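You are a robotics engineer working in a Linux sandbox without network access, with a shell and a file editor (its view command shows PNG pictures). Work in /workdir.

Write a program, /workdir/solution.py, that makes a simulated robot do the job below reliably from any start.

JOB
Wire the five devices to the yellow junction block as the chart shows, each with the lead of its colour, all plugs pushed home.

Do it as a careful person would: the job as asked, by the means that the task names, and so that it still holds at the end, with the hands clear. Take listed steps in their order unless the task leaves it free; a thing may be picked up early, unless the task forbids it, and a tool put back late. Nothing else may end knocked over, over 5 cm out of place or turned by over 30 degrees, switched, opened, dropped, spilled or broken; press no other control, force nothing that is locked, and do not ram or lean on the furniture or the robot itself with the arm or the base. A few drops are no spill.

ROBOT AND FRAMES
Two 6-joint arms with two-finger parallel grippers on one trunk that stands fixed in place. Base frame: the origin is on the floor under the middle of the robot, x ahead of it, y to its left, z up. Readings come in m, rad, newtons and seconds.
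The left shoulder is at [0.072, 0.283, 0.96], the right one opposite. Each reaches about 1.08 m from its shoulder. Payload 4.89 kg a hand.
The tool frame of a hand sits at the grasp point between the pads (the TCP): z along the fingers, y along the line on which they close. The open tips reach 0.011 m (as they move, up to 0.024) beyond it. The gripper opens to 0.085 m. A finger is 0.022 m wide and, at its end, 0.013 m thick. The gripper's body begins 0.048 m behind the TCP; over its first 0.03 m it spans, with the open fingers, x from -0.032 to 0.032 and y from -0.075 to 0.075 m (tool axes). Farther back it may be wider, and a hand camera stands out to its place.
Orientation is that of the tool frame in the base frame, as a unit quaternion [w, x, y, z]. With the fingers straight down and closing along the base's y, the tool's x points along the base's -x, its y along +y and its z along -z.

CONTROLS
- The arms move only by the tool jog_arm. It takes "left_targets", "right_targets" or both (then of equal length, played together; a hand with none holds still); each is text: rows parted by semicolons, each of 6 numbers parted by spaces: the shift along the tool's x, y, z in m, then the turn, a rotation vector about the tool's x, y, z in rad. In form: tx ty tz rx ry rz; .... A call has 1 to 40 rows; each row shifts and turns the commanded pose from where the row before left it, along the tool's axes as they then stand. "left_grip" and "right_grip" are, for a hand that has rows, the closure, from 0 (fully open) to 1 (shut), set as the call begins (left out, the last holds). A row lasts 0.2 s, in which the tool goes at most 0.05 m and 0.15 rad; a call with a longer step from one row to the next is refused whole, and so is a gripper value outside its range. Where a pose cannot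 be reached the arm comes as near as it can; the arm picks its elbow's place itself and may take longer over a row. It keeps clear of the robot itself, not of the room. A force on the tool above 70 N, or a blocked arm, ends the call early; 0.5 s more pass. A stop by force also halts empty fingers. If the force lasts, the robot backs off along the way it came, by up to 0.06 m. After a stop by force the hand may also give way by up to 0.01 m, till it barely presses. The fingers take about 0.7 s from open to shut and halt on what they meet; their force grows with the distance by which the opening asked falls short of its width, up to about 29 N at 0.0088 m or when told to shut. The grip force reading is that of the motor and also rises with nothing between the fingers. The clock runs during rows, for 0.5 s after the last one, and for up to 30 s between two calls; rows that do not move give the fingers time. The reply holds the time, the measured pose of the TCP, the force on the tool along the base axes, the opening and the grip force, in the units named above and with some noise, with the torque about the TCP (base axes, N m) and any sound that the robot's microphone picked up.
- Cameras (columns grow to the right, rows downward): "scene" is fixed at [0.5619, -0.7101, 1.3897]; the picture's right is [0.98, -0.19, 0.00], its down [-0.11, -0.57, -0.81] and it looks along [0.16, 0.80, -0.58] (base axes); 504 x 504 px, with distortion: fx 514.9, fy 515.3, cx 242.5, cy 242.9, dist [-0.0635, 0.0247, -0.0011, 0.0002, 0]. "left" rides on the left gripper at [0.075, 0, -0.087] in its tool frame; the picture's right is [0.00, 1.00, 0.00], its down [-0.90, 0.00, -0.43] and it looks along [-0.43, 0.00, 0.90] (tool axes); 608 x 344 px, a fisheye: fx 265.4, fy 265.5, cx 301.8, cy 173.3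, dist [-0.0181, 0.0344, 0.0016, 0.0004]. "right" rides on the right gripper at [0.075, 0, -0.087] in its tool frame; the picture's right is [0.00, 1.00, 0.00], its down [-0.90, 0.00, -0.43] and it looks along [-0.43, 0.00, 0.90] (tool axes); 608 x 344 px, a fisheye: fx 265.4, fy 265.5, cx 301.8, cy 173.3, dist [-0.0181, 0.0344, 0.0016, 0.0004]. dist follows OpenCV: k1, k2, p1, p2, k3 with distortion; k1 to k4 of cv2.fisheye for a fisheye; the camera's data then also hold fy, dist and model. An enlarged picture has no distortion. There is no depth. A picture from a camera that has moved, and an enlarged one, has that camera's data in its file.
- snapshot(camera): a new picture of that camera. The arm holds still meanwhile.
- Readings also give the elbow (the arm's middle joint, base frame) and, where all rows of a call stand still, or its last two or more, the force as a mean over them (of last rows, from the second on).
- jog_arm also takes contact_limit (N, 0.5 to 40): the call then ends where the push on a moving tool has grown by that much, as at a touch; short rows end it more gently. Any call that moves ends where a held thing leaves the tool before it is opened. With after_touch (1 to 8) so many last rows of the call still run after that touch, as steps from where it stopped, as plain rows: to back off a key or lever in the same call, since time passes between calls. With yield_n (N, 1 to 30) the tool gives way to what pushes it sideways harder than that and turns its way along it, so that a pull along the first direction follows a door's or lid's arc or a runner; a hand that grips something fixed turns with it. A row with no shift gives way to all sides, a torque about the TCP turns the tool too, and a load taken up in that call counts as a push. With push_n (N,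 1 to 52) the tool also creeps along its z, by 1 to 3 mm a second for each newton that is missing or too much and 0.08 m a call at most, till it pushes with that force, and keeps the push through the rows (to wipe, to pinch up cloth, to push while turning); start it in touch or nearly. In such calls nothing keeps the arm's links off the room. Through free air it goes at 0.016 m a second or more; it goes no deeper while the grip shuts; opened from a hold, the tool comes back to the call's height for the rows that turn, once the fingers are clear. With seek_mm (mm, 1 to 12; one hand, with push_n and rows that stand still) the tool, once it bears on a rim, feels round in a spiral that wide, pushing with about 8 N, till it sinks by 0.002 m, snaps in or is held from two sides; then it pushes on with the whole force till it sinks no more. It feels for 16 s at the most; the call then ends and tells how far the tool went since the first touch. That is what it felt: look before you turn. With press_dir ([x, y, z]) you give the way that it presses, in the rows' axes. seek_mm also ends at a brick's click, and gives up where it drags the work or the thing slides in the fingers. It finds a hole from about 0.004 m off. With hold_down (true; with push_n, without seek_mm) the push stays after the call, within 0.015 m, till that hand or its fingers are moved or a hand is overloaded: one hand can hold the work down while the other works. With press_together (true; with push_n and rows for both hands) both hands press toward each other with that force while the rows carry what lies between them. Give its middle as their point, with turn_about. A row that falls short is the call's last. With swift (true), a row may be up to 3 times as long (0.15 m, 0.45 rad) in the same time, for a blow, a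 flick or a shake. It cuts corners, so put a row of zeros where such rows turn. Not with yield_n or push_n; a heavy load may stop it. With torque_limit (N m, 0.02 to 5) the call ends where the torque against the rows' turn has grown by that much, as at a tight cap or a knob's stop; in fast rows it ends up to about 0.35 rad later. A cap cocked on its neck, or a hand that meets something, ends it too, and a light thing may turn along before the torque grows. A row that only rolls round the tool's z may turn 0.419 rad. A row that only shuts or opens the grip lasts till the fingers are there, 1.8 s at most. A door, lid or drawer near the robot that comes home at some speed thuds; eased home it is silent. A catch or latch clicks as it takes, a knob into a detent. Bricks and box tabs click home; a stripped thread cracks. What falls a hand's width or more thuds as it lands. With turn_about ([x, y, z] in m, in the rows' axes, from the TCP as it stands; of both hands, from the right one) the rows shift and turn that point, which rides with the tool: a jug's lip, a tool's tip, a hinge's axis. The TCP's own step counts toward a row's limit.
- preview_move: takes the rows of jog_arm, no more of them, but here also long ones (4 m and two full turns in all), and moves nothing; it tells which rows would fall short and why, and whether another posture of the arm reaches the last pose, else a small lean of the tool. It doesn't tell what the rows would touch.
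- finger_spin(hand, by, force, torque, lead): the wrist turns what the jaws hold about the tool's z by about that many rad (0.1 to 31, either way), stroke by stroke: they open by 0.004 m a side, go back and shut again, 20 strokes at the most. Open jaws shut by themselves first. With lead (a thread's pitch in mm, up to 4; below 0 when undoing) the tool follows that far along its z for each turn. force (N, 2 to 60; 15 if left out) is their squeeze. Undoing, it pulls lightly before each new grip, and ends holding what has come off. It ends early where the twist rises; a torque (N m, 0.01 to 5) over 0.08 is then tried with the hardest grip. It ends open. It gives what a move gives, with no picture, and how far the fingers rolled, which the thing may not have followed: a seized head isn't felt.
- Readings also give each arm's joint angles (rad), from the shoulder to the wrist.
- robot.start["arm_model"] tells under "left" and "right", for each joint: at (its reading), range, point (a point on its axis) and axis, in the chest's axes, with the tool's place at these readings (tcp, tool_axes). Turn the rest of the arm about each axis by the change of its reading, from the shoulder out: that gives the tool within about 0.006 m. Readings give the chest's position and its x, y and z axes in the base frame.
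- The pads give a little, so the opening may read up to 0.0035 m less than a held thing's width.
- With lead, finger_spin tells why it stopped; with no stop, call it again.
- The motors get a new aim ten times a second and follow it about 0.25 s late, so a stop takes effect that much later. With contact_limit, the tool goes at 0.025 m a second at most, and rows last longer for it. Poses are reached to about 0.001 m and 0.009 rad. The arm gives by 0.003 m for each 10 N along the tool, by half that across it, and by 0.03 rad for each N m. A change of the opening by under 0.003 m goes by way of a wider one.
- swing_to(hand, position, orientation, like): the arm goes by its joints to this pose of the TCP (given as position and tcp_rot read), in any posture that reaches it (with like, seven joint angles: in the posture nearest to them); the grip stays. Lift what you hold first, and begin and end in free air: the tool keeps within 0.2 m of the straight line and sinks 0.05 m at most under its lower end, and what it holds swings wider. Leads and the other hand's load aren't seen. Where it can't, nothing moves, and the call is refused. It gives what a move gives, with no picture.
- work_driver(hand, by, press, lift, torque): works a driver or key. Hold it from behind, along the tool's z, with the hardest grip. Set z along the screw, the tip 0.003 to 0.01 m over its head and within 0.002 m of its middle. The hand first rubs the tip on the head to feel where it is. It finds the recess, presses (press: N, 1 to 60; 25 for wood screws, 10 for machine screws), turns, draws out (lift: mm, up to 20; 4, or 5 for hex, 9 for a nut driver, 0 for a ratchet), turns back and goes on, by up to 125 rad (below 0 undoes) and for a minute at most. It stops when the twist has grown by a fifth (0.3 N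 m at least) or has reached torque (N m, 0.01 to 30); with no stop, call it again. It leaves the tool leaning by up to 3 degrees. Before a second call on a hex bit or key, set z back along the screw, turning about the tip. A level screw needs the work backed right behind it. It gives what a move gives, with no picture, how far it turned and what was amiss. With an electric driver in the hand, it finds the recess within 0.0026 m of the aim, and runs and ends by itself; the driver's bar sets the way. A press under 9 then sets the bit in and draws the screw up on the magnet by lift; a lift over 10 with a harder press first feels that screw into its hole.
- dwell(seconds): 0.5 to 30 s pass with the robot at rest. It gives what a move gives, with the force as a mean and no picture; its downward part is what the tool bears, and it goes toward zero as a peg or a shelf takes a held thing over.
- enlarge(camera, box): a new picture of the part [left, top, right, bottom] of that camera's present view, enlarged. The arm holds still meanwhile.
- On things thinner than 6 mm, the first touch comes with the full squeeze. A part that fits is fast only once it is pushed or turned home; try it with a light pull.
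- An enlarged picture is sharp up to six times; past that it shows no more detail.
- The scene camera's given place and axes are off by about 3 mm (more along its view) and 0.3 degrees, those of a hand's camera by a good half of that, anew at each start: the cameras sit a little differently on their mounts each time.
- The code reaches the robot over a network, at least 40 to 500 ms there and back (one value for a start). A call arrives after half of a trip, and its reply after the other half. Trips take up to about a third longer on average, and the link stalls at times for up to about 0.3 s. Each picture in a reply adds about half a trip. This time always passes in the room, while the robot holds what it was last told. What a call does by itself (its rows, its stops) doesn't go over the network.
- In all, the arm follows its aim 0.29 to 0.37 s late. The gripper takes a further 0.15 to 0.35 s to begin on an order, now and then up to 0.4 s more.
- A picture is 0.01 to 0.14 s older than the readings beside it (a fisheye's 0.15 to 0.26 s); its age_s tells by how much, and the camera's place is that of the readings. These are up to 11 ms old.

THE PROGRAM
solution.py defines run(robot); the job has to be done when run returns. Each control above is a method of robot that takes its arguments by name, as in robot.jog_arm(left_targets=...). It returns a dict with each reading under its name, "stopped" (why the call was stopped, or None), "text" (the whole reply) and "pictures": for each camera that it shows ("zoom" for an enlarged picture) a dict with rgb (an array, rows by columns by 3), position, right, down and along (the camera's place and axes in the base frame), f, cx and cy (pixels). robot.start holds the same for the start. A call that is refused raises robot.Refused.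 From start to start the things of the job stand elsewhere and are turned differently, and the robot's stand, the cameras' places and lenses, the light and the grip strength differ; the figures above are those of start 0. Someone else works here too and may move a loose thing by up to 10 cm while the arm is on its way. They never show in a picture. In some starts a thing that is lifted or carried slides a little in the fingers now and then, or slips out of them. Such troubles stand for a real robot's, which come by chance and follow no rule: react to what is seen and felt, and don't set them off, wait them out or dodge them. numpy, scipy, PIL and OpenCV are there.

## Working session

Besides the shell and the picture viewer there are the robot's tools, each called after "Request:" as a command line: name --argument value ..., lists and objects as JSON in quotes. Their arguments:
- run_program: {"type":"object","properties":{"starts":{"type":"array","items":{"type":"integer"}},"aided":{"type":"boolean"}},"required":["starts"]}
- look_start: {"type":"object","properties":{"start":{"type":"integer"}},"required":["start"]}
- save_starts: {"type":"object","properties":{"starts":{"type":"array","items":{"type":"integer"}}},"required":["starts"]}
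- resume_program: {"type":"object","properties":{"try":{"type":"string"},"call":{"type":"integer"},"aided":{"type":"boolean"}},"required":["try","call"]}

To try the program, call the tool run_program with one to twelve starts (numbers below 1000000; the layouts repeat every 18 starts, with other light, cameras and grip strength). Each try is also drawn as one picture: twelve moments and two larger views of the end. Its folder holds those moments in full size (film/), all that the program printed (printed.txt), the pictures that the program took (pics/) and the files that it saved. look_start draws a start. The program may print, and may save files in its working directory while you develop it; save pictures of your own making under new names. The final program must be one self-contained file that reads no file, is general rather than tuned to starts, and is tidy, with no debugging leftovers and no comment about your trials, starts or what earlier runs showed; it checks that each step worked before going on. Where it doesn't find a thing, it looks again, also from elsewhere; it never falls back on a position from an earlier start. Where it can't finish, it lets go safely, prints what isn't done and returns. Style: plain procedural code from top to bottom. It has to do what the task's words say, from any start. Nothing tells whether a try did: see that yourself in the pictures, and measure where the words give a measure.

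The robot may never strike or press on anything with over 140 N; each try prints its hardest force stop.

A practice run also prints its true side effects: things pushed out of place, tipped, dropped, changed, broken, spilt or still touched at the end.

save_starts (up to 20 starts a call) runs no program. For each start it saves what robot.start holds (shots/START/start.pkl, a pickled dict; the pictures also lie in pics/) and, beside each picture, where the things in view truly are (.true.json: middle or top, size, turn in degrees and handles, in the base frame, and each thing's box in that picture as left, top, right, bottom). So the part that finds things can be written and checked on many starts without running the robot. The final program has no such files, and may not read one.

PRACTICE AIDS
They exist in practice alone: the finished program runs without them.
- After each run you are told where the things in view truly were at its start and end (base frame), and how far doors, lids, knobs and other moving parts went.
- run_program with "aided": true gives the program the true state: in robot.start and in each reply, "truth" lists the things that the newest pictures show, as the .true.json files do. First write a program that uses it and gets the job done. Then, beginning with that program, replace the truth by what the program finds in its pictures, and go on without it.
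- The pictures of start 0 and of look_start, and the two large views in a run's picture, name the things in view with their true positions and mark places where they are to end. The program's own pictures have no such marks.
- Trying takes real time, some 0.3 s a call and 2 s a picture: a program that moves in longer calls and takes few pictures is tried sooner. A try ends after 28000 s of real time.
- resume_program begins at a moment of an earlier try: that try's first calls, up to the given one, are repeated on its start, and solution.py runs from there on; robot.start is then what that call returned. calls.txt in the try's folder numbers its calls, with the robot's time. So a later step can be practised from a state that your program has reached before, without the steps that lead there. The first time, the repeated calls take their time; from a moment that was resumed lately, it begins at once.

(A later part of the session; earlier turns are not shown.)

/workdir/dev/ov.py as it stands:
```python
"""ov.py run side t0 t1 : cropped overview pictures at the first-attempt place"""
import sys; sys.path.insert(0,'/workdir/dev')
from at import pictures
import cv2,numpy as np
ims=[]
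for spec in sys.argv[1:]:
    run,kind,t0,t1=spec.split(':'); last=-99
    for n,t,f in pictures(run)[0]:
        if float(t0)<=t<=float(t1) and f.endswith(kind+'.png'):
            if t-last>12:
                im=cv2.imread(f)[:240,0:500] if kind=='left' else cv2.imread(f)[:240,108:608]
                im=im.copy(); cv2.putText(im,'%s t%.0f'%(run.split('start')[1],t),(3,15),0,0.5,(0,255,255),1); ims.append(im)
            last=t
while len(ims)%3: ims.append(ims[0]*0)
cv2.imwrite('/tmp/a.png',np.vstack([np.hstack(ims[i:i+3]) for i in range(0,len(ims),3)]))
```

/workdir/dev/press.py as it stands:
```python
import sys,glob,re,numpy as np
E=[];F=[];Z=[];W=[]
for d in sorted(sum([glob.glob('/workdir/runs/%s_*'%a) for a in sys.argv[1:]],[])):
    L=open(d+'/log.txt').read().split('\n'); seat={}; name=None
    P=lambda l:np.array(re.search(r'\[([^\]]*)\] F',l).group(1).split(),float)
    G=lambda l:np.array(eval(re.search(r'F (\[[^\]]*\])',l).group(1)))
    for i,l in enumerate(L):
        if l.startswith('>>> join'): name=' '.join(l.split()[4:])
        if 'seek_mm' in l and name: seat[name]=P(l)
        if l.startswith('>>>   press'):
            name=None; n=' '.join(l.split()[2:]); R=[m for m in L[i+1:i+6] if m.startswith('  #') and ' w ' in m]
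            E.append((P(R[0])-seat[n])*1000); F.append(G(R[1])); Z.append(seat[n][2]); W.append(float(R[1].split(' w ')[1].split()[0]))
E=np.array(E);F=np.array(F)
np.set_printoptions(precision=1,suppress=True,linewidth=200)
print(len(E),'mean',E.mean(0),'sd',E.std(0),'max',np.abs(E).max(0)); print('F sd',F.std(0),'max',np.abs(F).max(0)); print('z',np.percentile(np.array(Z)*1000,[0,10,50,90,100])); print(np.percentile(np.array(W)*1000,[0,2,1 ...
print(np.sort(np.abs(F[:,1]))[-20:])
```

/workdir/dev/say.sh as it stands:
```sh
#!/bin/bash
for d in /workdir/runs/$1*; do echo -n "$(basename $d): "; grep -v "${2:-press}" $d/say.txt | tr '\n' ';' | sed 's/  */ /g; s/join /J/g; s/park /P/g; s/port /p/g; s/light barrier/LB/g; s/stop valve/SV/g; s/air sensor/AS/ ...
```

Request:
run_program --starts '[90,93,96,98,99,104]' --aided true

```text
start 90: the program ran to its end; ended at 1506 s after 458 calls; force stops 0; side effects: none; picture: runs/021_start90/film.png
truly, at the start (base frame, m): green lead middle [0.589, 0.283, 0.743]; green plug middle [0.698, 0.318, 0.746], turned -95.0 degrees; green plug middle [0.69, 0.228, 0.746], turned -95.0 degrees; red lead middle [0.625, 0.125, 0.743]; red plug middle [0.721, 0.181, 0.746], turned -82.0 degrees; red plug middle [0.737, 0.101, 0.746], turned -82.0 degrees; white lead middle [0.679, 0.032, 0.743]; white plug middle [0.792, 0.046, 0.746], turned -107.0 degrees; white plug middle [0.768, -0.041, 0.746], turned -105.0 degrees; blue lead middle [0.653, -0.147, 0.745]; blue plug middle [0.745, -0.09, 0.746], turned -85.0 degrees; blue plug middle [0.77, -0.176, 0.746], turned -84.0 degrees; yellow lead middle [0.647, -0.153, 0.743]; yellow plug middle [0.769, -0.133, 0.746], turned -103.0 degrees; yellow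 plug middle [0.728, -0.223, 0.746], turned -100.0 degrees
truly, at the end (base frame, m): green lead middle [0.74, 0.074, 0.778]; green plug middle [0.824, -0.035, 0.785], turned -90.0 degrees; green plug middle [0.824, 0.18, 0.785], turned -89.0 degrees; red lead middle [0.732, 0.147, 0.765]; red plug middle [0.824, 0.25, 0.785], turned -90.0 degrees; red plug middle [0.824, 0.045, 0.785], turned -90.0 degrees; white lead middle [0.73, 0.018, 0.763]; white plug middle [0.824, 0.11, 0.785], turned -90.0 degrees; white plug middle [0.824, -0.075, 0.785], turned -90.0 degrees; blue lead middle [0.737, -0.118, 0.77]; blue plug middle [0.824, -0.18, 0.785], turned 91.0 degrees; blue plug middle [0.824, -0.115, 0.785], turned 90.0 degrees; yellow lead middle [0.747, -0.12, 0.771]; yellow plug middle [0.824, -0.249, 0.785], turned -93.0 degrees; yellow plug middle [0.824, 0.005, 0.785], turned -90.0 degrees
All five devices are wired.

start 93: the program ran to its end; ended at 861 s after 269 calls; force stops 0; side effects: none; picture: runs/021_start93/film.png
truly, at the start (base frame, m): green lead middle [0.636, 0.048, 0.743]; green plug middle [0.722, 0.126, 0.746], turned -71.0 degrees; green plug middle [0.746, 0.042, 0.746], turned -68.0 degrees; red lead middle [0.686, 0.045, 0.744]; red plug middle [0.795, 0.084, 0.746], turned -95.0 degrees; red plug middle [0.786, -0.006, 0.746], turned -90.0 degrees; white lead middle [0.656, -0.165, 0.743]; white plug middle [0.704, -0.074, 0.746], turned -59.0 degrees; white plug middle [0.776, -0.134, 0.746], turned -56.0 degrees; blue lead middle [0.654, -0.195, 0.745]; blue plug middle [0.768, -0.193, 0.747], turned -110.0 degrees; blue plug middle [0.734, -0.275, 0.746], turned -113.0 degrees; yellow lead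 middle [0.649, -0.405, 0.743]; yellow plug middle [0.756, -0.363, 0.746], turned -92.0 degrees; yellow plug middle [0.753, -0.453, 0.746], turned -92.0 degrees
truly, at the end (base frame, m): green lead middle [0.74, -0.025, 0.777]; green plug middle [0.824, -0.135, 0.785], turned -91.0 degrees; green plug middle [0.824, 0.08, 0.785], turned -90.0 degrees; red lead middle [0.732, 0.046, 0.765]; red plug middle [0.824, 0.149, 0.785], turned -89.0 degrees; red plug middle [0.824, -0.055, 0.785], turned -90.0 degrees; white lead middle [0.73, -0.083, 0.763]; white plug middle [0.824, 0.01, 0.785], turned -90.0 degrees; white plug middle [0.824, -0.175, 0.785], turned -90.0 degrees; blue lead middle [0.722, -0.249, 0.764]; blue plug middle [0.824, -0.215, 0.785], turned -90.0 degrees; blue plug middle [0.824, -0.28, 0.785], turned -90.0 degrees; yellow lead middle [0.75, -0.223, 0.783]; yellow plug middle [0.824, -0.35, 0.785], turned -91.0 degrees; yellow plug middle [0.824, -0.095, 0.785], turned -89.0 degrees
All five devices are wired.

start 96: the program ran to its end; ended at 940 s after 265 calls; force stops 0; side effects: none; picture: runs/021_start96/film.png
truly, at the start (base frame, m): green lead middle [0.619, 0.242, 0.742]; green plug middle [0.731, 0.267, 0.746], turned -100.0 degrees; green plug middle [0.714, 0.179, 0.747], turned -100.0 degrees; red lead middle [0.702, 0.17, 0.743]; red plug middle [0.802, 0.226, 0.746], turned -84.0 degrees; red plug middle [0.812, 0.137, 0.746], turned -84.0 degrees; white lead middle [0.688, 0.041, 0.743]; white plug middle [0.79, 0.095, 0.746], turned -85.0 degrees; white plug middle [0.797, 0.005, 0.746], turned -85.0 degrees; blue lead middle [0.716, -0.09, 0.743]; blue plug middle [0.825, -0.055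, 0.746], turned -95.0 degrees; blue plug middle [0.817, -0.144, 0.746], turned -95.0 degrees; yellow lead middle [0.704, -0.276, 0.743]; yellow plug middle [0.801, -0.216, 0.746], turned -81.0 degrees; yellow plug middle [0.814, -0.305, 0.746], turned -81.0 degrees
truly, at the end (base frame, m): green lead middle [0.789, 0.125, 0.777]; green plug middle [0.874, 0.015, 0.785], turned -91.0 degrees; green plug middle [0.874, 0.23, 0.785], turned -90.0 degrees; red lead middle [0.783, 0.196, 0.764]; red plug middle [0.874, 0.3, 0.785], turned -90.0 degrees; red plug middle [0.874, 0.095, 0.785], turned -90.0 degrees; white lead middle [0.78, 0.067, 0.763]; white plug middle [0.874, 0.16, 0.785], turned -90.0 degrees; white plug middle [0.874, -0.025, 0.785], turned -90.0 degrees; blue lead middle [0.772, -0.097, 0.763]; blue plug middle [0.874, -0.065, 0.785], turned -90.0 degrees; blue plug middle [0.874, -0.13, 0.785], turned -90.0 degrees; yellow lead middle [0.797, -0.072, 0.782]; yellow plug middle [0.874, -0.2, 0.785], turned -91.0 degrees; yellow plug middle [0.874, 0.055, 0.785], turned -89.0 degrees
All five devices are wired.

start 98: the program ran to its end; ended at 868 s after 267 calls; force stops 0; side effects: none; picture: runs/021_start98/film.png
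truly, at the start (base frame, m): green lead middle [0.698, 0.388, 0.743]; green plug middle [0.812, 0.397, 0.746], turned -109.0 degrees; green plug middle [0.783, 0.311, 0.746], turned -109.0 degrees; red lead middle [0.675, 0.229, 0.743]; red plug middle [0.788, 0.245, 0.746], turned -105.0 degrees; red plug middle [0.765, 0.158, 0.746], turned -105.0 degrees; white lead middle [0.658, 0.048, 0.743]; white plug middle [0.765, 0.087, 0.746], turned -93.0 degrees; white plug middle [0.76, -0.003, 0.746], turned -93.0 degrees; blue lead middle [0.639, -0.112, 0.743]; blue plug middle [0.737, -0.053, 0.746], turned -83.0 degrees; blue plug middle [0.749, -0.143, 0.746], turned -83.0 degrees; yellow lead middle [0.652, -0.243, 0.743]; yellow plug middle [0.758, -0.2, 0.746], turned -91.0 degrees; yellow plug middle [0.757, -0.29, 0.746], turned -91.0 degrees
truly, at the end (base frame, m): green lead middle [0.74, 0.125, 0.777]; green plug middle [0.824, 0.015, 0.785], turned -91.0 degrees; green plug middle [0.824, 0.23, 0.785], turned -90.0 degrees; red lead middle [0.732, 0.196, 0.765]; red plug middle [0.824, 0.3, 0.785], turned -90.0 degrees; red plug middle [0.824, 0.095, 0.785], turned -91.0 degrees; white lead middle [0.73, 0.068, 0.763]; white plug middle [0.824, 0.16, 0.785], turned -90.0 degrees; white plug middle [0.824, -0.025, 0.785], turned -90.0 degrees; blue lead middle [0.722, -0.097, 0.764]; blue plug middle [0.824, -0.065, 0.785], turned -90.0 degrees; blue plug middle [0.824, -0.13, 0.785], turned -91.0 degrees; yellow lead middle [0.748, -0.072, 0.782]; yellow plug middle [0.824, -0.2, 0.785], turned -90.0 degrees; yellow plug middle [0.824, 0.055, 0.785], turned -90.0 degrees
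All five devices are wired.

start 99: the program ran to its end; ended at 1013 s after 289 calls; force stops 0; side effects: none; picture: runs/021_start99/film.png
truly, at the start (base frame, m): green lead middle [0.677, 0.249, 0.743]; green plug middle [0.765, 0.322, 0.746], turned -74.0 degrees; green plug middle [0.79, 0.235, 0.746], turned -74.0 degrees; red lead middle [0.663, 0.035, 0.744]; red plug middle [0.785, 0.034, 0.746], turned -109.0 degrees; red plug middle [0.729, -0.057, 0.747], turned -120.0 degrees; white lead middle [0.671, -0.058, 0.743]; white plug middle [0.777, -0.013, 0.746], turned -89.0 degrees; white plug middle [0.776, -0.103, 0.746], turned -90.0 degrees; blue lead middle [0.644, -0.186, 0.743]; blue plug middle [0.754, -0.155, 0.746], turned -98.0 degrees; blue plug middle [0.742, -0.245, 0.746], turned -98.0 degrees; yellow lead middle [0.634, -0.332, 0.743]; yellow plug middle [0.746, -0.311, 0.746], turned -103.0 degrees; yellow plug middle [0.727, -0.399, 0.746], turned -102.0 degrees
truly, at the end (base frame, m): green lead middle [0.741, 0.025, 0.776]; green plug middle [0.824, -0.085, 0.785], turned -91.0 degrees; green plug middle [0.824, 0.13, 0.785], turned -90.0 degrees; red lead middle [0.733, 0.095, 0.763]; red plug middle [0.824, 0.2, 0.785], turned -89.0 degrees; red plug middle [0.824, -0.005, 0.785], turned -90.0 degrees; white lead middle [0.73, -0.033, 0.763]; white plug middle [0.824, 0.06, 0.785], turned -90.0 degrees; white plug middle [0.824, -0.125, 0.785], turned -90.0 degrees; blue lead middle [0.738, -0.167, 0.768]; blue plug middle [0.824, -0.165, 0.785], turned -90.0 degrees; blue plug middle [0.824, -0.23, 0.785], turned -90.0 degrees; yellow lead middle [0.746, -0.17, 0.775]; yellow plug middle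 [0.823, -0.299, 0.785], turned -94.0 degrees; yellow plug middle [0.824, -0.045, 0.785], turned -89.0 degrees
All five devices are wired.

start 104: the program ran to its end; ended at 961 s after 265 calls; force stops 0; side effects: none; picture: runs/021_start104/film.png
truly, at the start (base frame, m): green lead middle [0.745, 0.282, 0.743]; green plug middle [0.86, 0.279, 0.746], turned -114.0 degrees; green plug middle [0.823, 0.197, 0.746], turned -114.0 degrees; red lead middle [0.723, 0.095, 0.743]; red plug middle [0.833, 0.062, 0.746], turned -130.0 degrees; red plug middle [0.775, -0.007, 0.746], turned -130.0 degrees; white lead middle [0.696, -0.119, 0.743]; white plug middle [0.798, -0.068, 0.746], turned -86.0 degrees; white plug middle [0.804, -0.157, 0.746], turned -86.0 degrees; blue lead middle [0.693, -0.22, 0.743]; blue plug middle [0.806, -0.206, 0.746], turned -106.0 degrees; blue plug middle [0.781, -0.293, 0.746], turned -106.0 degrees; yellow lead middle [0.7, -0.398, 0.743]; yellow plug middle [0.811, -0.372, 0.746], turned -100.0 degrees; yellow plug middle [0.796, -0.461, 0.746], turned -100.0 degrees
truly, at the end (base frame, m): green lead middle [0.792, -0.025, 0.778]; green plug middle [0.874, -0.135, 0.785], turned -91.0 degrees; green plug middle [0.874, 0.08, 0.785], turned -90.0 degrees; red lead middle [0.782, 0.046, 0.765]; red plug middle [0.874, 0.15, 0.785], turned -89.0 degrees; red plug middle [0.874, -0.055, 0.785], turned -90.0 degrees; white lead middle [0.78, -0.084, 0.763]; white plug middle [0.874, 0.01, 0.785], turned -89.0 degrees; white plug middle [0.874, -0.175, 0.785], turned -90.0 degrees; blue lead middle [0.772, -0.247, 0.764]; blue plug middle [0.874, -0.215, 0.785], turned -91.0 degrees; blue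 plug middle [0.874, -0.28, 0.785], turned -90.0 degrees; yellow lead middle [0.801, -0.223, 0.783]; yellow plug middle [0.874, -0.35, 0.785], turned -91.0 degrees; yellow plug middle [0.874, -0.095, 0.785], turned -89.0 degrees
All five devices are wired.
```

```bash
cd /workdir && dev/say.sh 021; python3 dev/press.py 021; python3 dev/ov.py 021_start90:right:0:900
```

```text
021_start104: 36 Pgreen 0.41>0.37;100 Pred 0.19>0.21;167 Jblue -0.16 beacon;210 Jblue -0.07 p5;251 Jwhite -0.02 p4;294 Jwhite 0.06 buzzer;338 Jred 0.28 LB;377 Jred 0.18 p1;426 Jgreen 0.39 SV;473 Jgreen 0.43 p3;531 Jyellow -0.24 AS;573 Jyellow -0.33 p2;
021_start90: 30 Pgreen 0.35>0.37;51 no hold;54 Pgreen 0.35>0.37;118 Pred 0.22>0.21;181 Pyellow -0.19>-0.22;245 Pblue -0.14>-0.15;279 Pblue -0.07>-0.15;311 Pblue -0.08>-0.15;343 Pblue -0.08>-0.15;375 Jblue -0.12 beacon;392 relay 0.055999999999999994 False True;410 Pyellow -0.20>-0.22;473 Jblue -0.10 p5;542 relay 0.0 False True;554 Jblue -0.09 beacon;572 relay 0.036 False True;590 Jblue -0.12 p5;628 Jblue -0.14 beacon;669 Jwhite -0.00 p4;706 Jwhite 0.08 buzzer;710 no hold;714 Jwhite 0.08 buzzer;802 relay 0.0 False True;820 Jwhite 0.14 buzzer;856 Jred 0.28 LB;892 Jred 0.18 p1;934 Jgreen 0.37 SV;978 Jgreen 0.44 p3;1034 Pyellow -0.25>-0.22;1098 Jyellow -0.19 AS;1138 Jyellow -0.29 p2;
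021_start93: 29 Pgreen 0.26>0.38;93 Pred 0.22>0.22;152 Jblue -0.14 beacon;188 Jblue -0.06 p5;221 Jwhite 0.00 p4;225 no hold;230 Jwhite 0.06 buzzer;268 Jwhite 0.00 p4;306 Jred 0.28 LB;338 Jred 0.19 p1;379 Jgreen 0.37 SV;420 Jgreen 0.44 p3;472 Jyellow -0.23 AS;509 Jyellow -0.32 p2;
021_start96: 34 Pgreen 0.25>0.38;104 Pred 0.21>0.22;170 Jblue -0.07 p5;207 Jblue -0.16 beacon;245 Jwhite -0.01 p4;286 Jwhite 0.08 buzzer;330 Jred 0.28 LB;371 Jred 0.19 p1;418 Jgreen 0.38 SV;464 Jgreen 0.44 p3;522 Jyellow -0.23 AS;563 Jyellow -0.32 p2;
021_start98: 29 Pgreen 0.38>0.37;93 Pred 0.23>0.21;156 Jblue -0.07 p5;190 Jblue -0.16 beacon;226 Jwhite -0.02 p4;262 Jwhite 0.07 buzzer;301 Jred 0.29 LB;335 Jred 0.19 p1;377 Jgreen 0.37 SV;419 Jgreen 0.44 p3;473 Jyellow -0.22 AS;506 Jyellow -0.31 p2;
021_start99: 32 Pgreen 0.40>0.37;96 Pred 0.12>0.21;165 Jblue -0.16 beacon;204 Jblue -0.07 p5;244 Jwhite -0.02 p4;255 no hold;259 Pwhite 0.07>-0.01;325 Jwhite -0.01 p4;368 Jwhite 0.06 buzzer;409 Jred 0.29 LB;446 Jred 0.18 p1;491 Jgreen 0.37 SV;537 Jgreen 0.44 p3;593 Jyellow -0.22 AS;639 Jyellow -0.32 p2;
60 mean [ 0.7  0.2 -3.1] sd [1.5 1.6 1.6] max [5.9 4.3 6.5]
F sd [0.8 3.2 0.5] max [3.8 8.1 1.4]
z [804.1 804.8 805.8 807.7 808.3]
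[12.6 12.6 12.7 13.1 13.3 13.4]
[3.  3.1 3.1 3.1 3.2 3.2 3.2 3.3 3.5 3.6 5.1 5.2 5.2 5.6 5.7 5.8 6.2 6.2 6.3 8.1]
```

View /tmp/a.png

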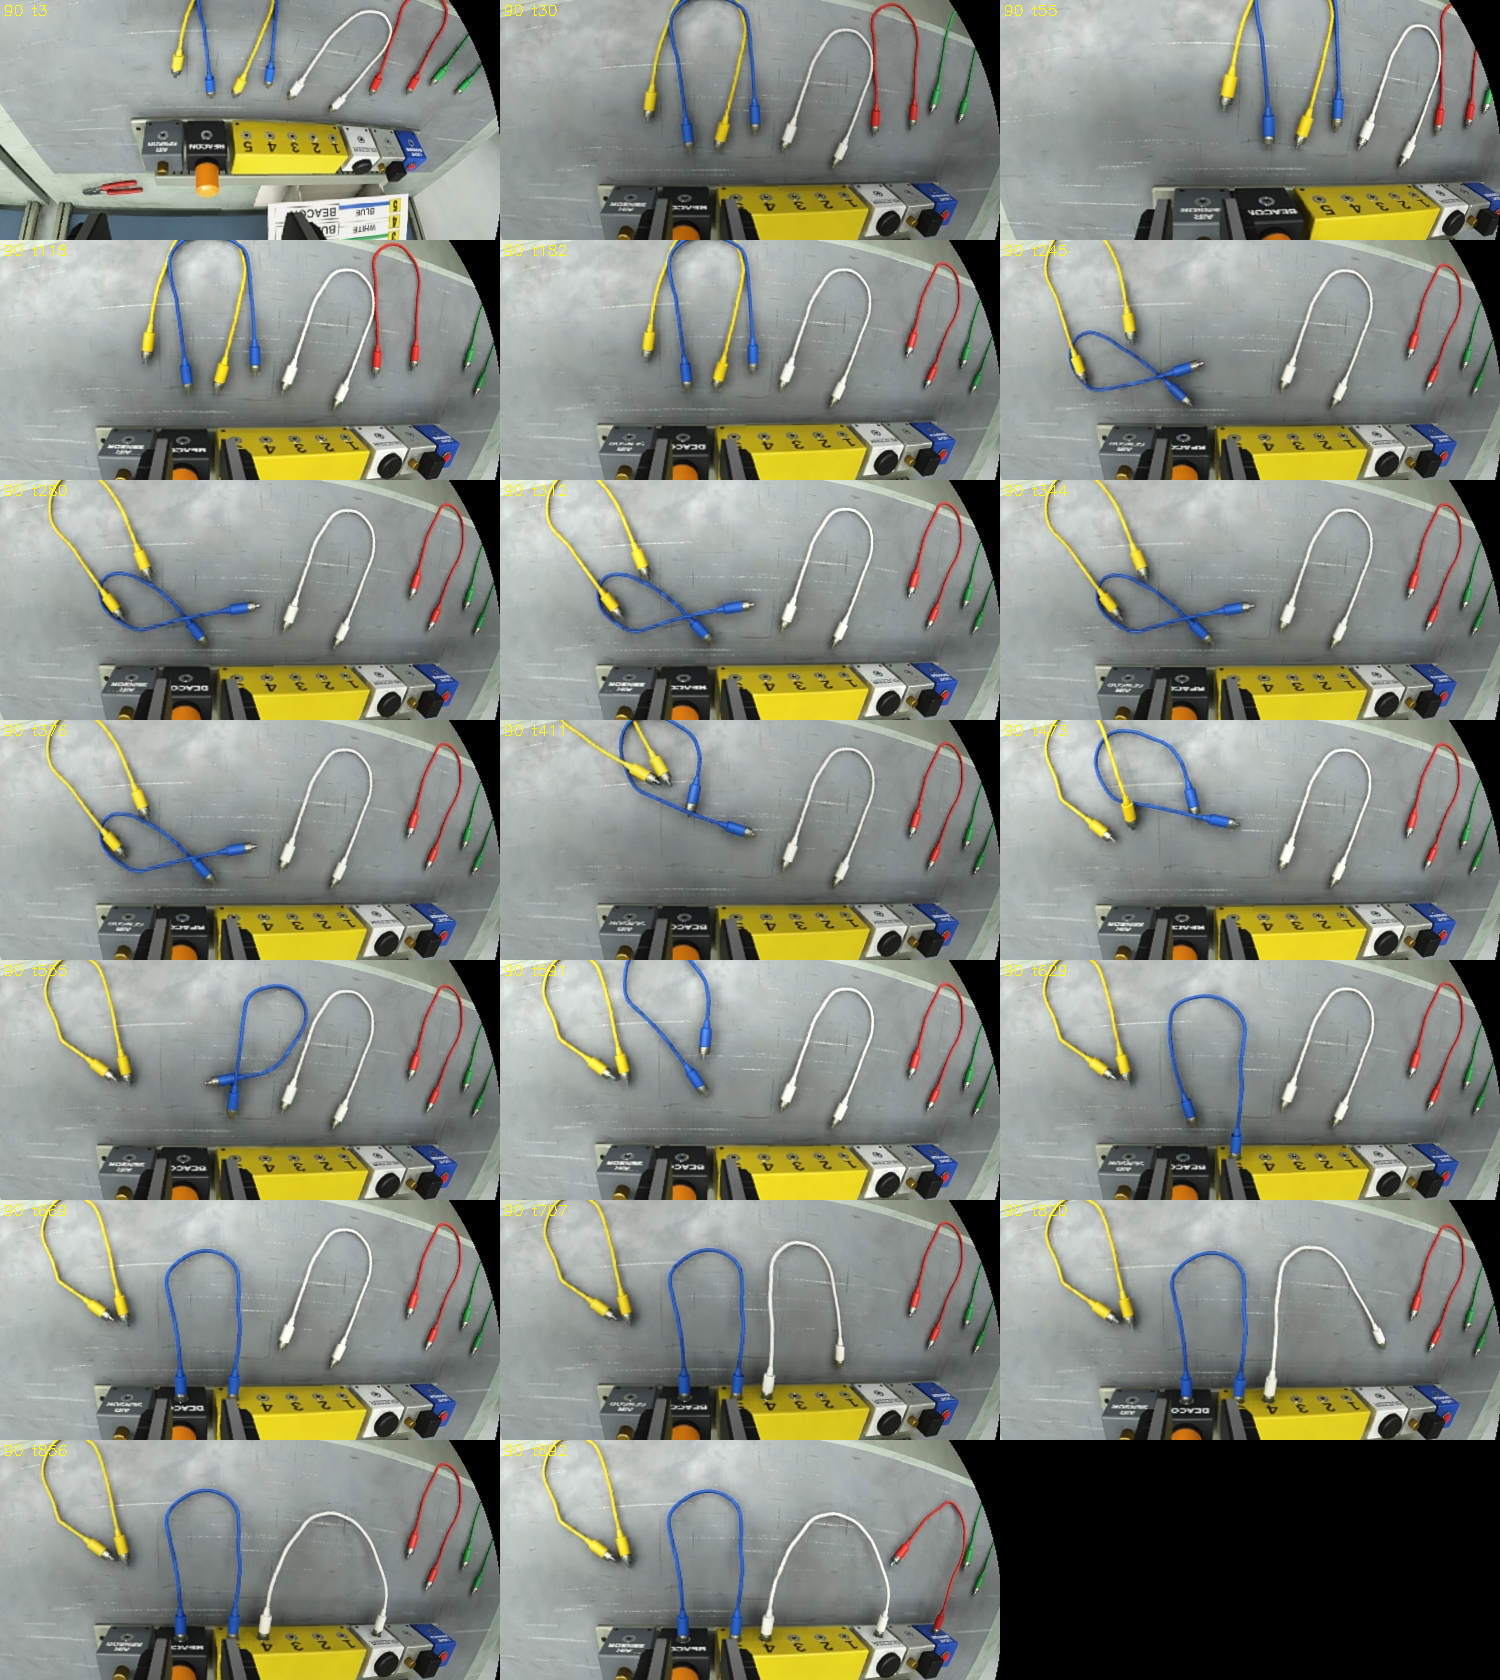

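```bash
cd /workdir && show(){ awk -v a="$2" '$0 ~ "^t="a" "{p=1;next} p&&/^t=/{exit} p' runs/$1/log.txt | cut -c1-250; echo; }; show 021_start90 473; show 021_start90 714; show 020_start97 199
```

```text
>>> join blue -0.10 port 5
look blue -0.095/0.113/80 s0.94 err 1.8 0.4 -3.2 yaw 178 tilt 80
sites [(-15, 0.0)]
  #155 481.1 r [ 0.7243 -0.1404  0.8459] F [0.1, 0.3, 0.0] w 0.0243  
last -0.090/0.117/77 s0.87 err -1.7 5.1 -3.2 yaw 175 tilt 80
height 8.2 miss 1.1
  #157 485.6 r [ 0.7196 -0.1396  0.7658] F [0.0, 0.0, 0.7] w 0.0243 contact_limit  
  #158 487.8 r [ 0.7194 -0.1396  0.7662] F [-1.3, 0.2, 1.5] w 0.0128  
  #159 491.3 r [ 0.7221 -0.1389  0.8264] F [-0.2, -0.3, -0.4] w 0.0128 contact_limit  
  #160 496.2 r [ 0.7887 -0.1127  0.8064] F [0.3, -0.4, -0.4] w 0.0128 contact_limit  
held slide [ 4.2  0.8 -1.8] pitch -4.5 err [ 6.9  1.2 -5.9] tilt 79 score 0.47
marks [([0.4, -1.0], 0.64), ([-7.7, -13.8], 0.39)]
  #162 499.0 r [ 0.7919 -0.1144  0.8066] F [-0.6, 0.5, -0.9] w 0.0128 contact_limit  
  #163 507.7 r [ 0.8099 -0.1145  0.8051] F [-0.5, 0.3, -0.4] w 0.0128 seek_mm stopped in row 3 (right hand): it sank and bears again, or is held from two sides; the commanded pose is now the measured one the right tool went since the first touch: [0.
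  #164 509.6 r [ 0.7902 -0.1139  0.8053] F [0.8, -0.4, -0.2] w 0.0128  
  #165 510.9 r [ 0.7827 -0.1167  0.8069] F [0.0, 0.6, -0.5] w 0.0128 contact_limit  
held slide [2.  1.3 1.2] pitch -1.6 err [ 8.5  2.5 -3. ] tilt 83 score 0.49
marks [([1.4, 1.0], 0.63), ([-10.2, -12.3], 0.41)]
  #167 513.9 r [ 0.7908 -0.1161  0.8055] F [0.3, -0.2, -0.2] w 0.0128 contact_limit  
  #168 523.8 r [ 0.8102 -0.1148  0.8035] F [-1.9, 1.0, -0.1] w 0.0128 seek_mm stopped in row 3 (right hand): it sank and bears again, or is held from two sides; the commanded pose is now the measured one the right tool went since the first touch: [0.
  #169 525.6 r [ 0.7919 -0.1161  0.8051] F [-0.5, -0.2, -0.3] w 0.0128  
  #170 527.1 r [ 0.7781 -0.1196  0.806 ] F [-0.9, 0.1, -0.7] w 0.0128 contact_limit  
held slide [ 1.4  0.  -1.4] pitch -0.3 err [ 8.8  1.5 -4.9] tilt 84 score 0.50
marks [([0.5, -0.6], 0.63), ([-1.3, 14.2], 0.43)]
  #172 530.1 r [ 0.7885 -0.1177  0.806 ] F [0.4, -0.4, -0.3] w 0.0128 contact_limit  
  #173 540.1 r [ 0.8114 -0.1155  0.8042] F [-0.9, 0.6, 0.5] w 0.0128 seek_mm stopped in row 3 (right hand): it sank and bears again, or is held from two sides; the commanded pose is now the measured one the right tool went since the first touch: [0.0
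  #174 541.9 r [ 0.7897 -0.1153  0.8043] F [-0.8, 0.0, -0.6] w 0.0128  
>>>   relay 0.0 False True
  #175 544.8 r [ 0.7701 -0.1148  0.768 ] F [-0.1, 0.6, 0.2] w 0.0128 contact_limit  
  #176 546.8 r [ 0.7701 -0.1148  0.768 ] F [0.0, 0.4, 0.0] w 0.0252  
  #177 551.5 r [ 0.7469 -0.1144  0.8565] F [-0.3, 0.2, -0.2] w 0.0252 contact_limit  


>>> join white 0.08 buzzer
look white 0.080/0.044/10 s0.90 err 1.3 -0.1 -0.2 yaw -0 tilt 90
sites [(-15, 0.0)]
  #248 720.1 l [0.7857 0.044  0.8451] F [0.0, 0.6, 0.0] w 0.0251  
last 0.080/0.043/10 s0.87 err 1.9 0.1 -0.2 yaw -0 tilt 90
height 1.4 miss 0.1
  #250 724.6 l [0.7857 0.0443 0.7668] F [0.6, -0.9, -0.5] w 0.0251 contact_limit  
  #251 726.7 l [0.7857 0.0442 0.7669] F [-0.2, -0.1, -0.3] w 0.0129  
  #252 730.1 l [0.7851 0.0451 0.8273] F [-0.3, -0.6, -0.9] w 0.0129 contact_limit  
  #253 736.4 l [0.7853 0.1118 0.8061] F [-0.7, 0.2, -0.8] w 0.0129 contact_limit  
held slide [ 3.2 -0.8 -2.4] pitch 8.8 err [ 4.1  1.1 -3.4] tilt 90 score 0.44
marks [([2.0, 0.2], 0.61), ([-9.3, -13.6], 0.26)]
  #255 739.1 l [0.795  0.1123 0.8115] F [-0.4, 0.5, 0.0] w 0.0129 contact_limit  
  #256 758.2 l [0.812  0.1091 0.8107] F [-6.8, 5.3, -1.5] w 0.0129 seek_mm  the left tool went since the first touch: [0.0026, -0.0006, -0.0002]
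  #257 760.1 l [0.7956 0.1083 0.8118] F [-0.2, -0.3, -0.2] w 0.0129  
  #258 761.4 l [0.7878 0.11   0.8116] F [-0.3, 0.1, 0.0] w 0.0129 contact_limit  
held slide [ 0.5 -0.  -1.8] pitch 0.4 err [ 3.6 -1.  -5.3] tilt 82 score 0.42
marks [([0.5, -0.9], 0.62), ([-11.9, -4.6], 0.26)]
  #260 764.4 l [0.7964 0.1092 0.8126] F [0.2, 0.4, -0.7] w 0.0129 contact_limit  
  #261 783.2 l [0.8138 0.1098 0.8099] F [-14.2, 5.2, 6.2] w 0.0129 seek_mm  the left tool went since the first touch: [0.0025, -0.0003, -0.0005]
  #262 785.1 l [0.7969 0.1069 0.8094] F [0.1, 0.3, -0.9] w 0.0129  
  #263 786.5 l [0.7869 0.108  0.8127] F [0.8, -1.3, -0.3] w 0.0129 contact_limit  
held slide [0.7 0.8 0.4] pitch -0.1 err [ 3.5  1.  -3.7] tilt 82 score 0.44
marks [([1.6, -0.0], 0.6), ([11.7, -7.8], 0.32)]
  #265 789.6 l [0.7976 0.1096 0.8115] F [0.0, -0.4, -0.7] w 0.0129 contact_limit  
  #266 800.1 l [0.8126 0.1099 0.8103] F [-1.5, 0.1, -0.4] w 0.0129 seek_mm stopped in row 3 (left hand): it sank and bears again, or is held from two sides; the commanded pose is now the measured one the left tool went since the first touch: [0.0022,
  #267 801.9 l [0.7911 0.1098 0.8094] F [0.3, -0.6, -0.6] w 0.0129  
>>>   relay 0.0 False True
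  #268 809.6 l [0.7494 0.1096 0.7666] F [-0.3, -0.3, 2.3] w 0.0129 contact_limit  
  #269 811.6 l [0.7506 0.1099 0.7666] F [-0.1, -0.2, -0.1] w 0.0247  
  #270 816.4 l [0.7274 0.1091 0.8551] F [0.1, 0.4, 0.4] w 0.0247 contact_limit  


>>> join blue -0.04 port 5
look blue -0.042/0.094/23 s0.93 err -0.9 -0.0 -1.0 yaw -1 tilt 90
sites [(-15, 0.0)]
  #66 205.3 r [ 0.7845 -0.0823  0.8452] F [-0.2, -0.1, -0.7] w 0.0249  
last -0.040/0.090/23 s0.88 err 2.4 1.9 -1.0 yaw -1 tilt 90
height 8.4 miss 0.1
  #68 209.6 r [ 0.7842 -0.0808  0.7662] F [-0.2, -0.4, 0.6] w 0.0249 contact_limit  
  #69 212.1 r [ 0.7842 -0.0808  0.7666] F [0.3, 0.6, 2.7] w 0.013  
  #70 215.4 r [ 0.7844 -0.0811  0.8244] F [0.0, 0.1, -0.7] w 0.013 contact_limit  
  #71 221.4 r [ 0.8343 -0.116   0.8081] F [0.2, -0.3, -0.5] w 0.013 contact_limit  
held slide [3.5 0.3 2.4] pitch 7.6 err [2.2 0.4 1. ] tilt 90 score 0.47
marks [([0.0, 1.5], 0.64), ([-11.0, -13.4], 0.4)]
  #73 224.0 r [ 0.8437 -0.1165  0.8085] F [0.6, 0.0, -0.3] w 0.013 contact_limit  
  #74 242.7 r [ 0.8636 -0.1157  0.8151] F [-9.2, -2.2, 0.6] w 0.0128 seek_mm  the right tool went since the first touch: [0.0037, 0.0001, 0.0053]
  #75 244.4 r [ 0.8439 -0.1155  0.8146] F [-0.9, 0.4, -1.3] w 0.0128  
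  #76 245.8 r [ 0.8337 -0.1141  0.8085] F [-1.0, 0.5, -0.2] w 0.0128 contact_limit  
held slide [-0.4 -0.  -4.9] pitch -9.7 err [ 3.8  0.2 -2.1] tilt 74 score 0.44
marks [([0.9, 1.0], 0.62), ([13.7, 4.8], 0.36)]
  #78 248.2 r [ 0.8401 -0.1146  0.8118] F [0.4, 0.0, -0.2] w 0.0128 contact_limit  
  #79 267.6 r [ 0.8595 -0.1166  0.8124] F [-7.6, 4.5, -6.4] w 0.0132 seek_mm  the right tool went since the first touch: [0.0045, -0.0017, 0.0021]
  #80 269.3 r [ 0.8443 -0.119   0.8179] F [0.1, -0.3, -0.4] w 0.0132  
  #81 270.6 r [ 0.832  -0.1186  0.8135] F [0.0, 0.4, 0.5] w 0.0132 contact_limit  
held slide [ 0.8  1.6 -0.3] pitch -8.5 err [ 5.2  0.2 -1. ] tilt 78 score 0.41
marks [([0.9, 1.7], 0.62), ([10.2, -9.0], 0.49)]
  #83 273.1 r [ 0.8379 -0.1163  0.8117] F [0.1, -0.6, 0.9] w 0.0132 contact_limit  
  #84 283.5 r [ 0.8573 -0.114   0.8077] F [-0.4, -0.5, -0.3] w 0.0132 seek_mm stopped in row 3 (right hand): it sank and bears again, or is held from two sides; the commanded pose is now the measured one the right tool went since the first touch: [0.
  #85 285.2 r [ 0.8378 -0.1159  0.8076] F [-0.1, 0.2, -0.3] w 0.0132  
>>>   relay 0.0 False True
  #86 292.6 r [ 0.7994 -0.1249  0.7726] F [0.7, 0.7, 0.2] w 0.0128 contact_limit stopped in row 12 (right hand): the force on the tool changed by as much as was asked; the commanded pose now lies on the row's line, as far along as  stopped in row 12 
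  #87 293.7 r [ 0.7994 -0.1249  0.7726] F [0.1, 0.2, 0.6] w 0.0128 contact_limit stopped in row 2 (right hand): the force on the tool changed by as much as was asked; the commanded pose now lies on the row's line, as far along as t stopped in row 2 (
  #88 295.6 r [ 0.7994 -0.1249  0.7726] F [0.1, 0.5, -0.3] w 0.0244  
  #89 299.9 r [ 0.7777 -0.125   0.8552] F [-0.1, 0.3, 0.0] w 0.0254 contact_limit  
```

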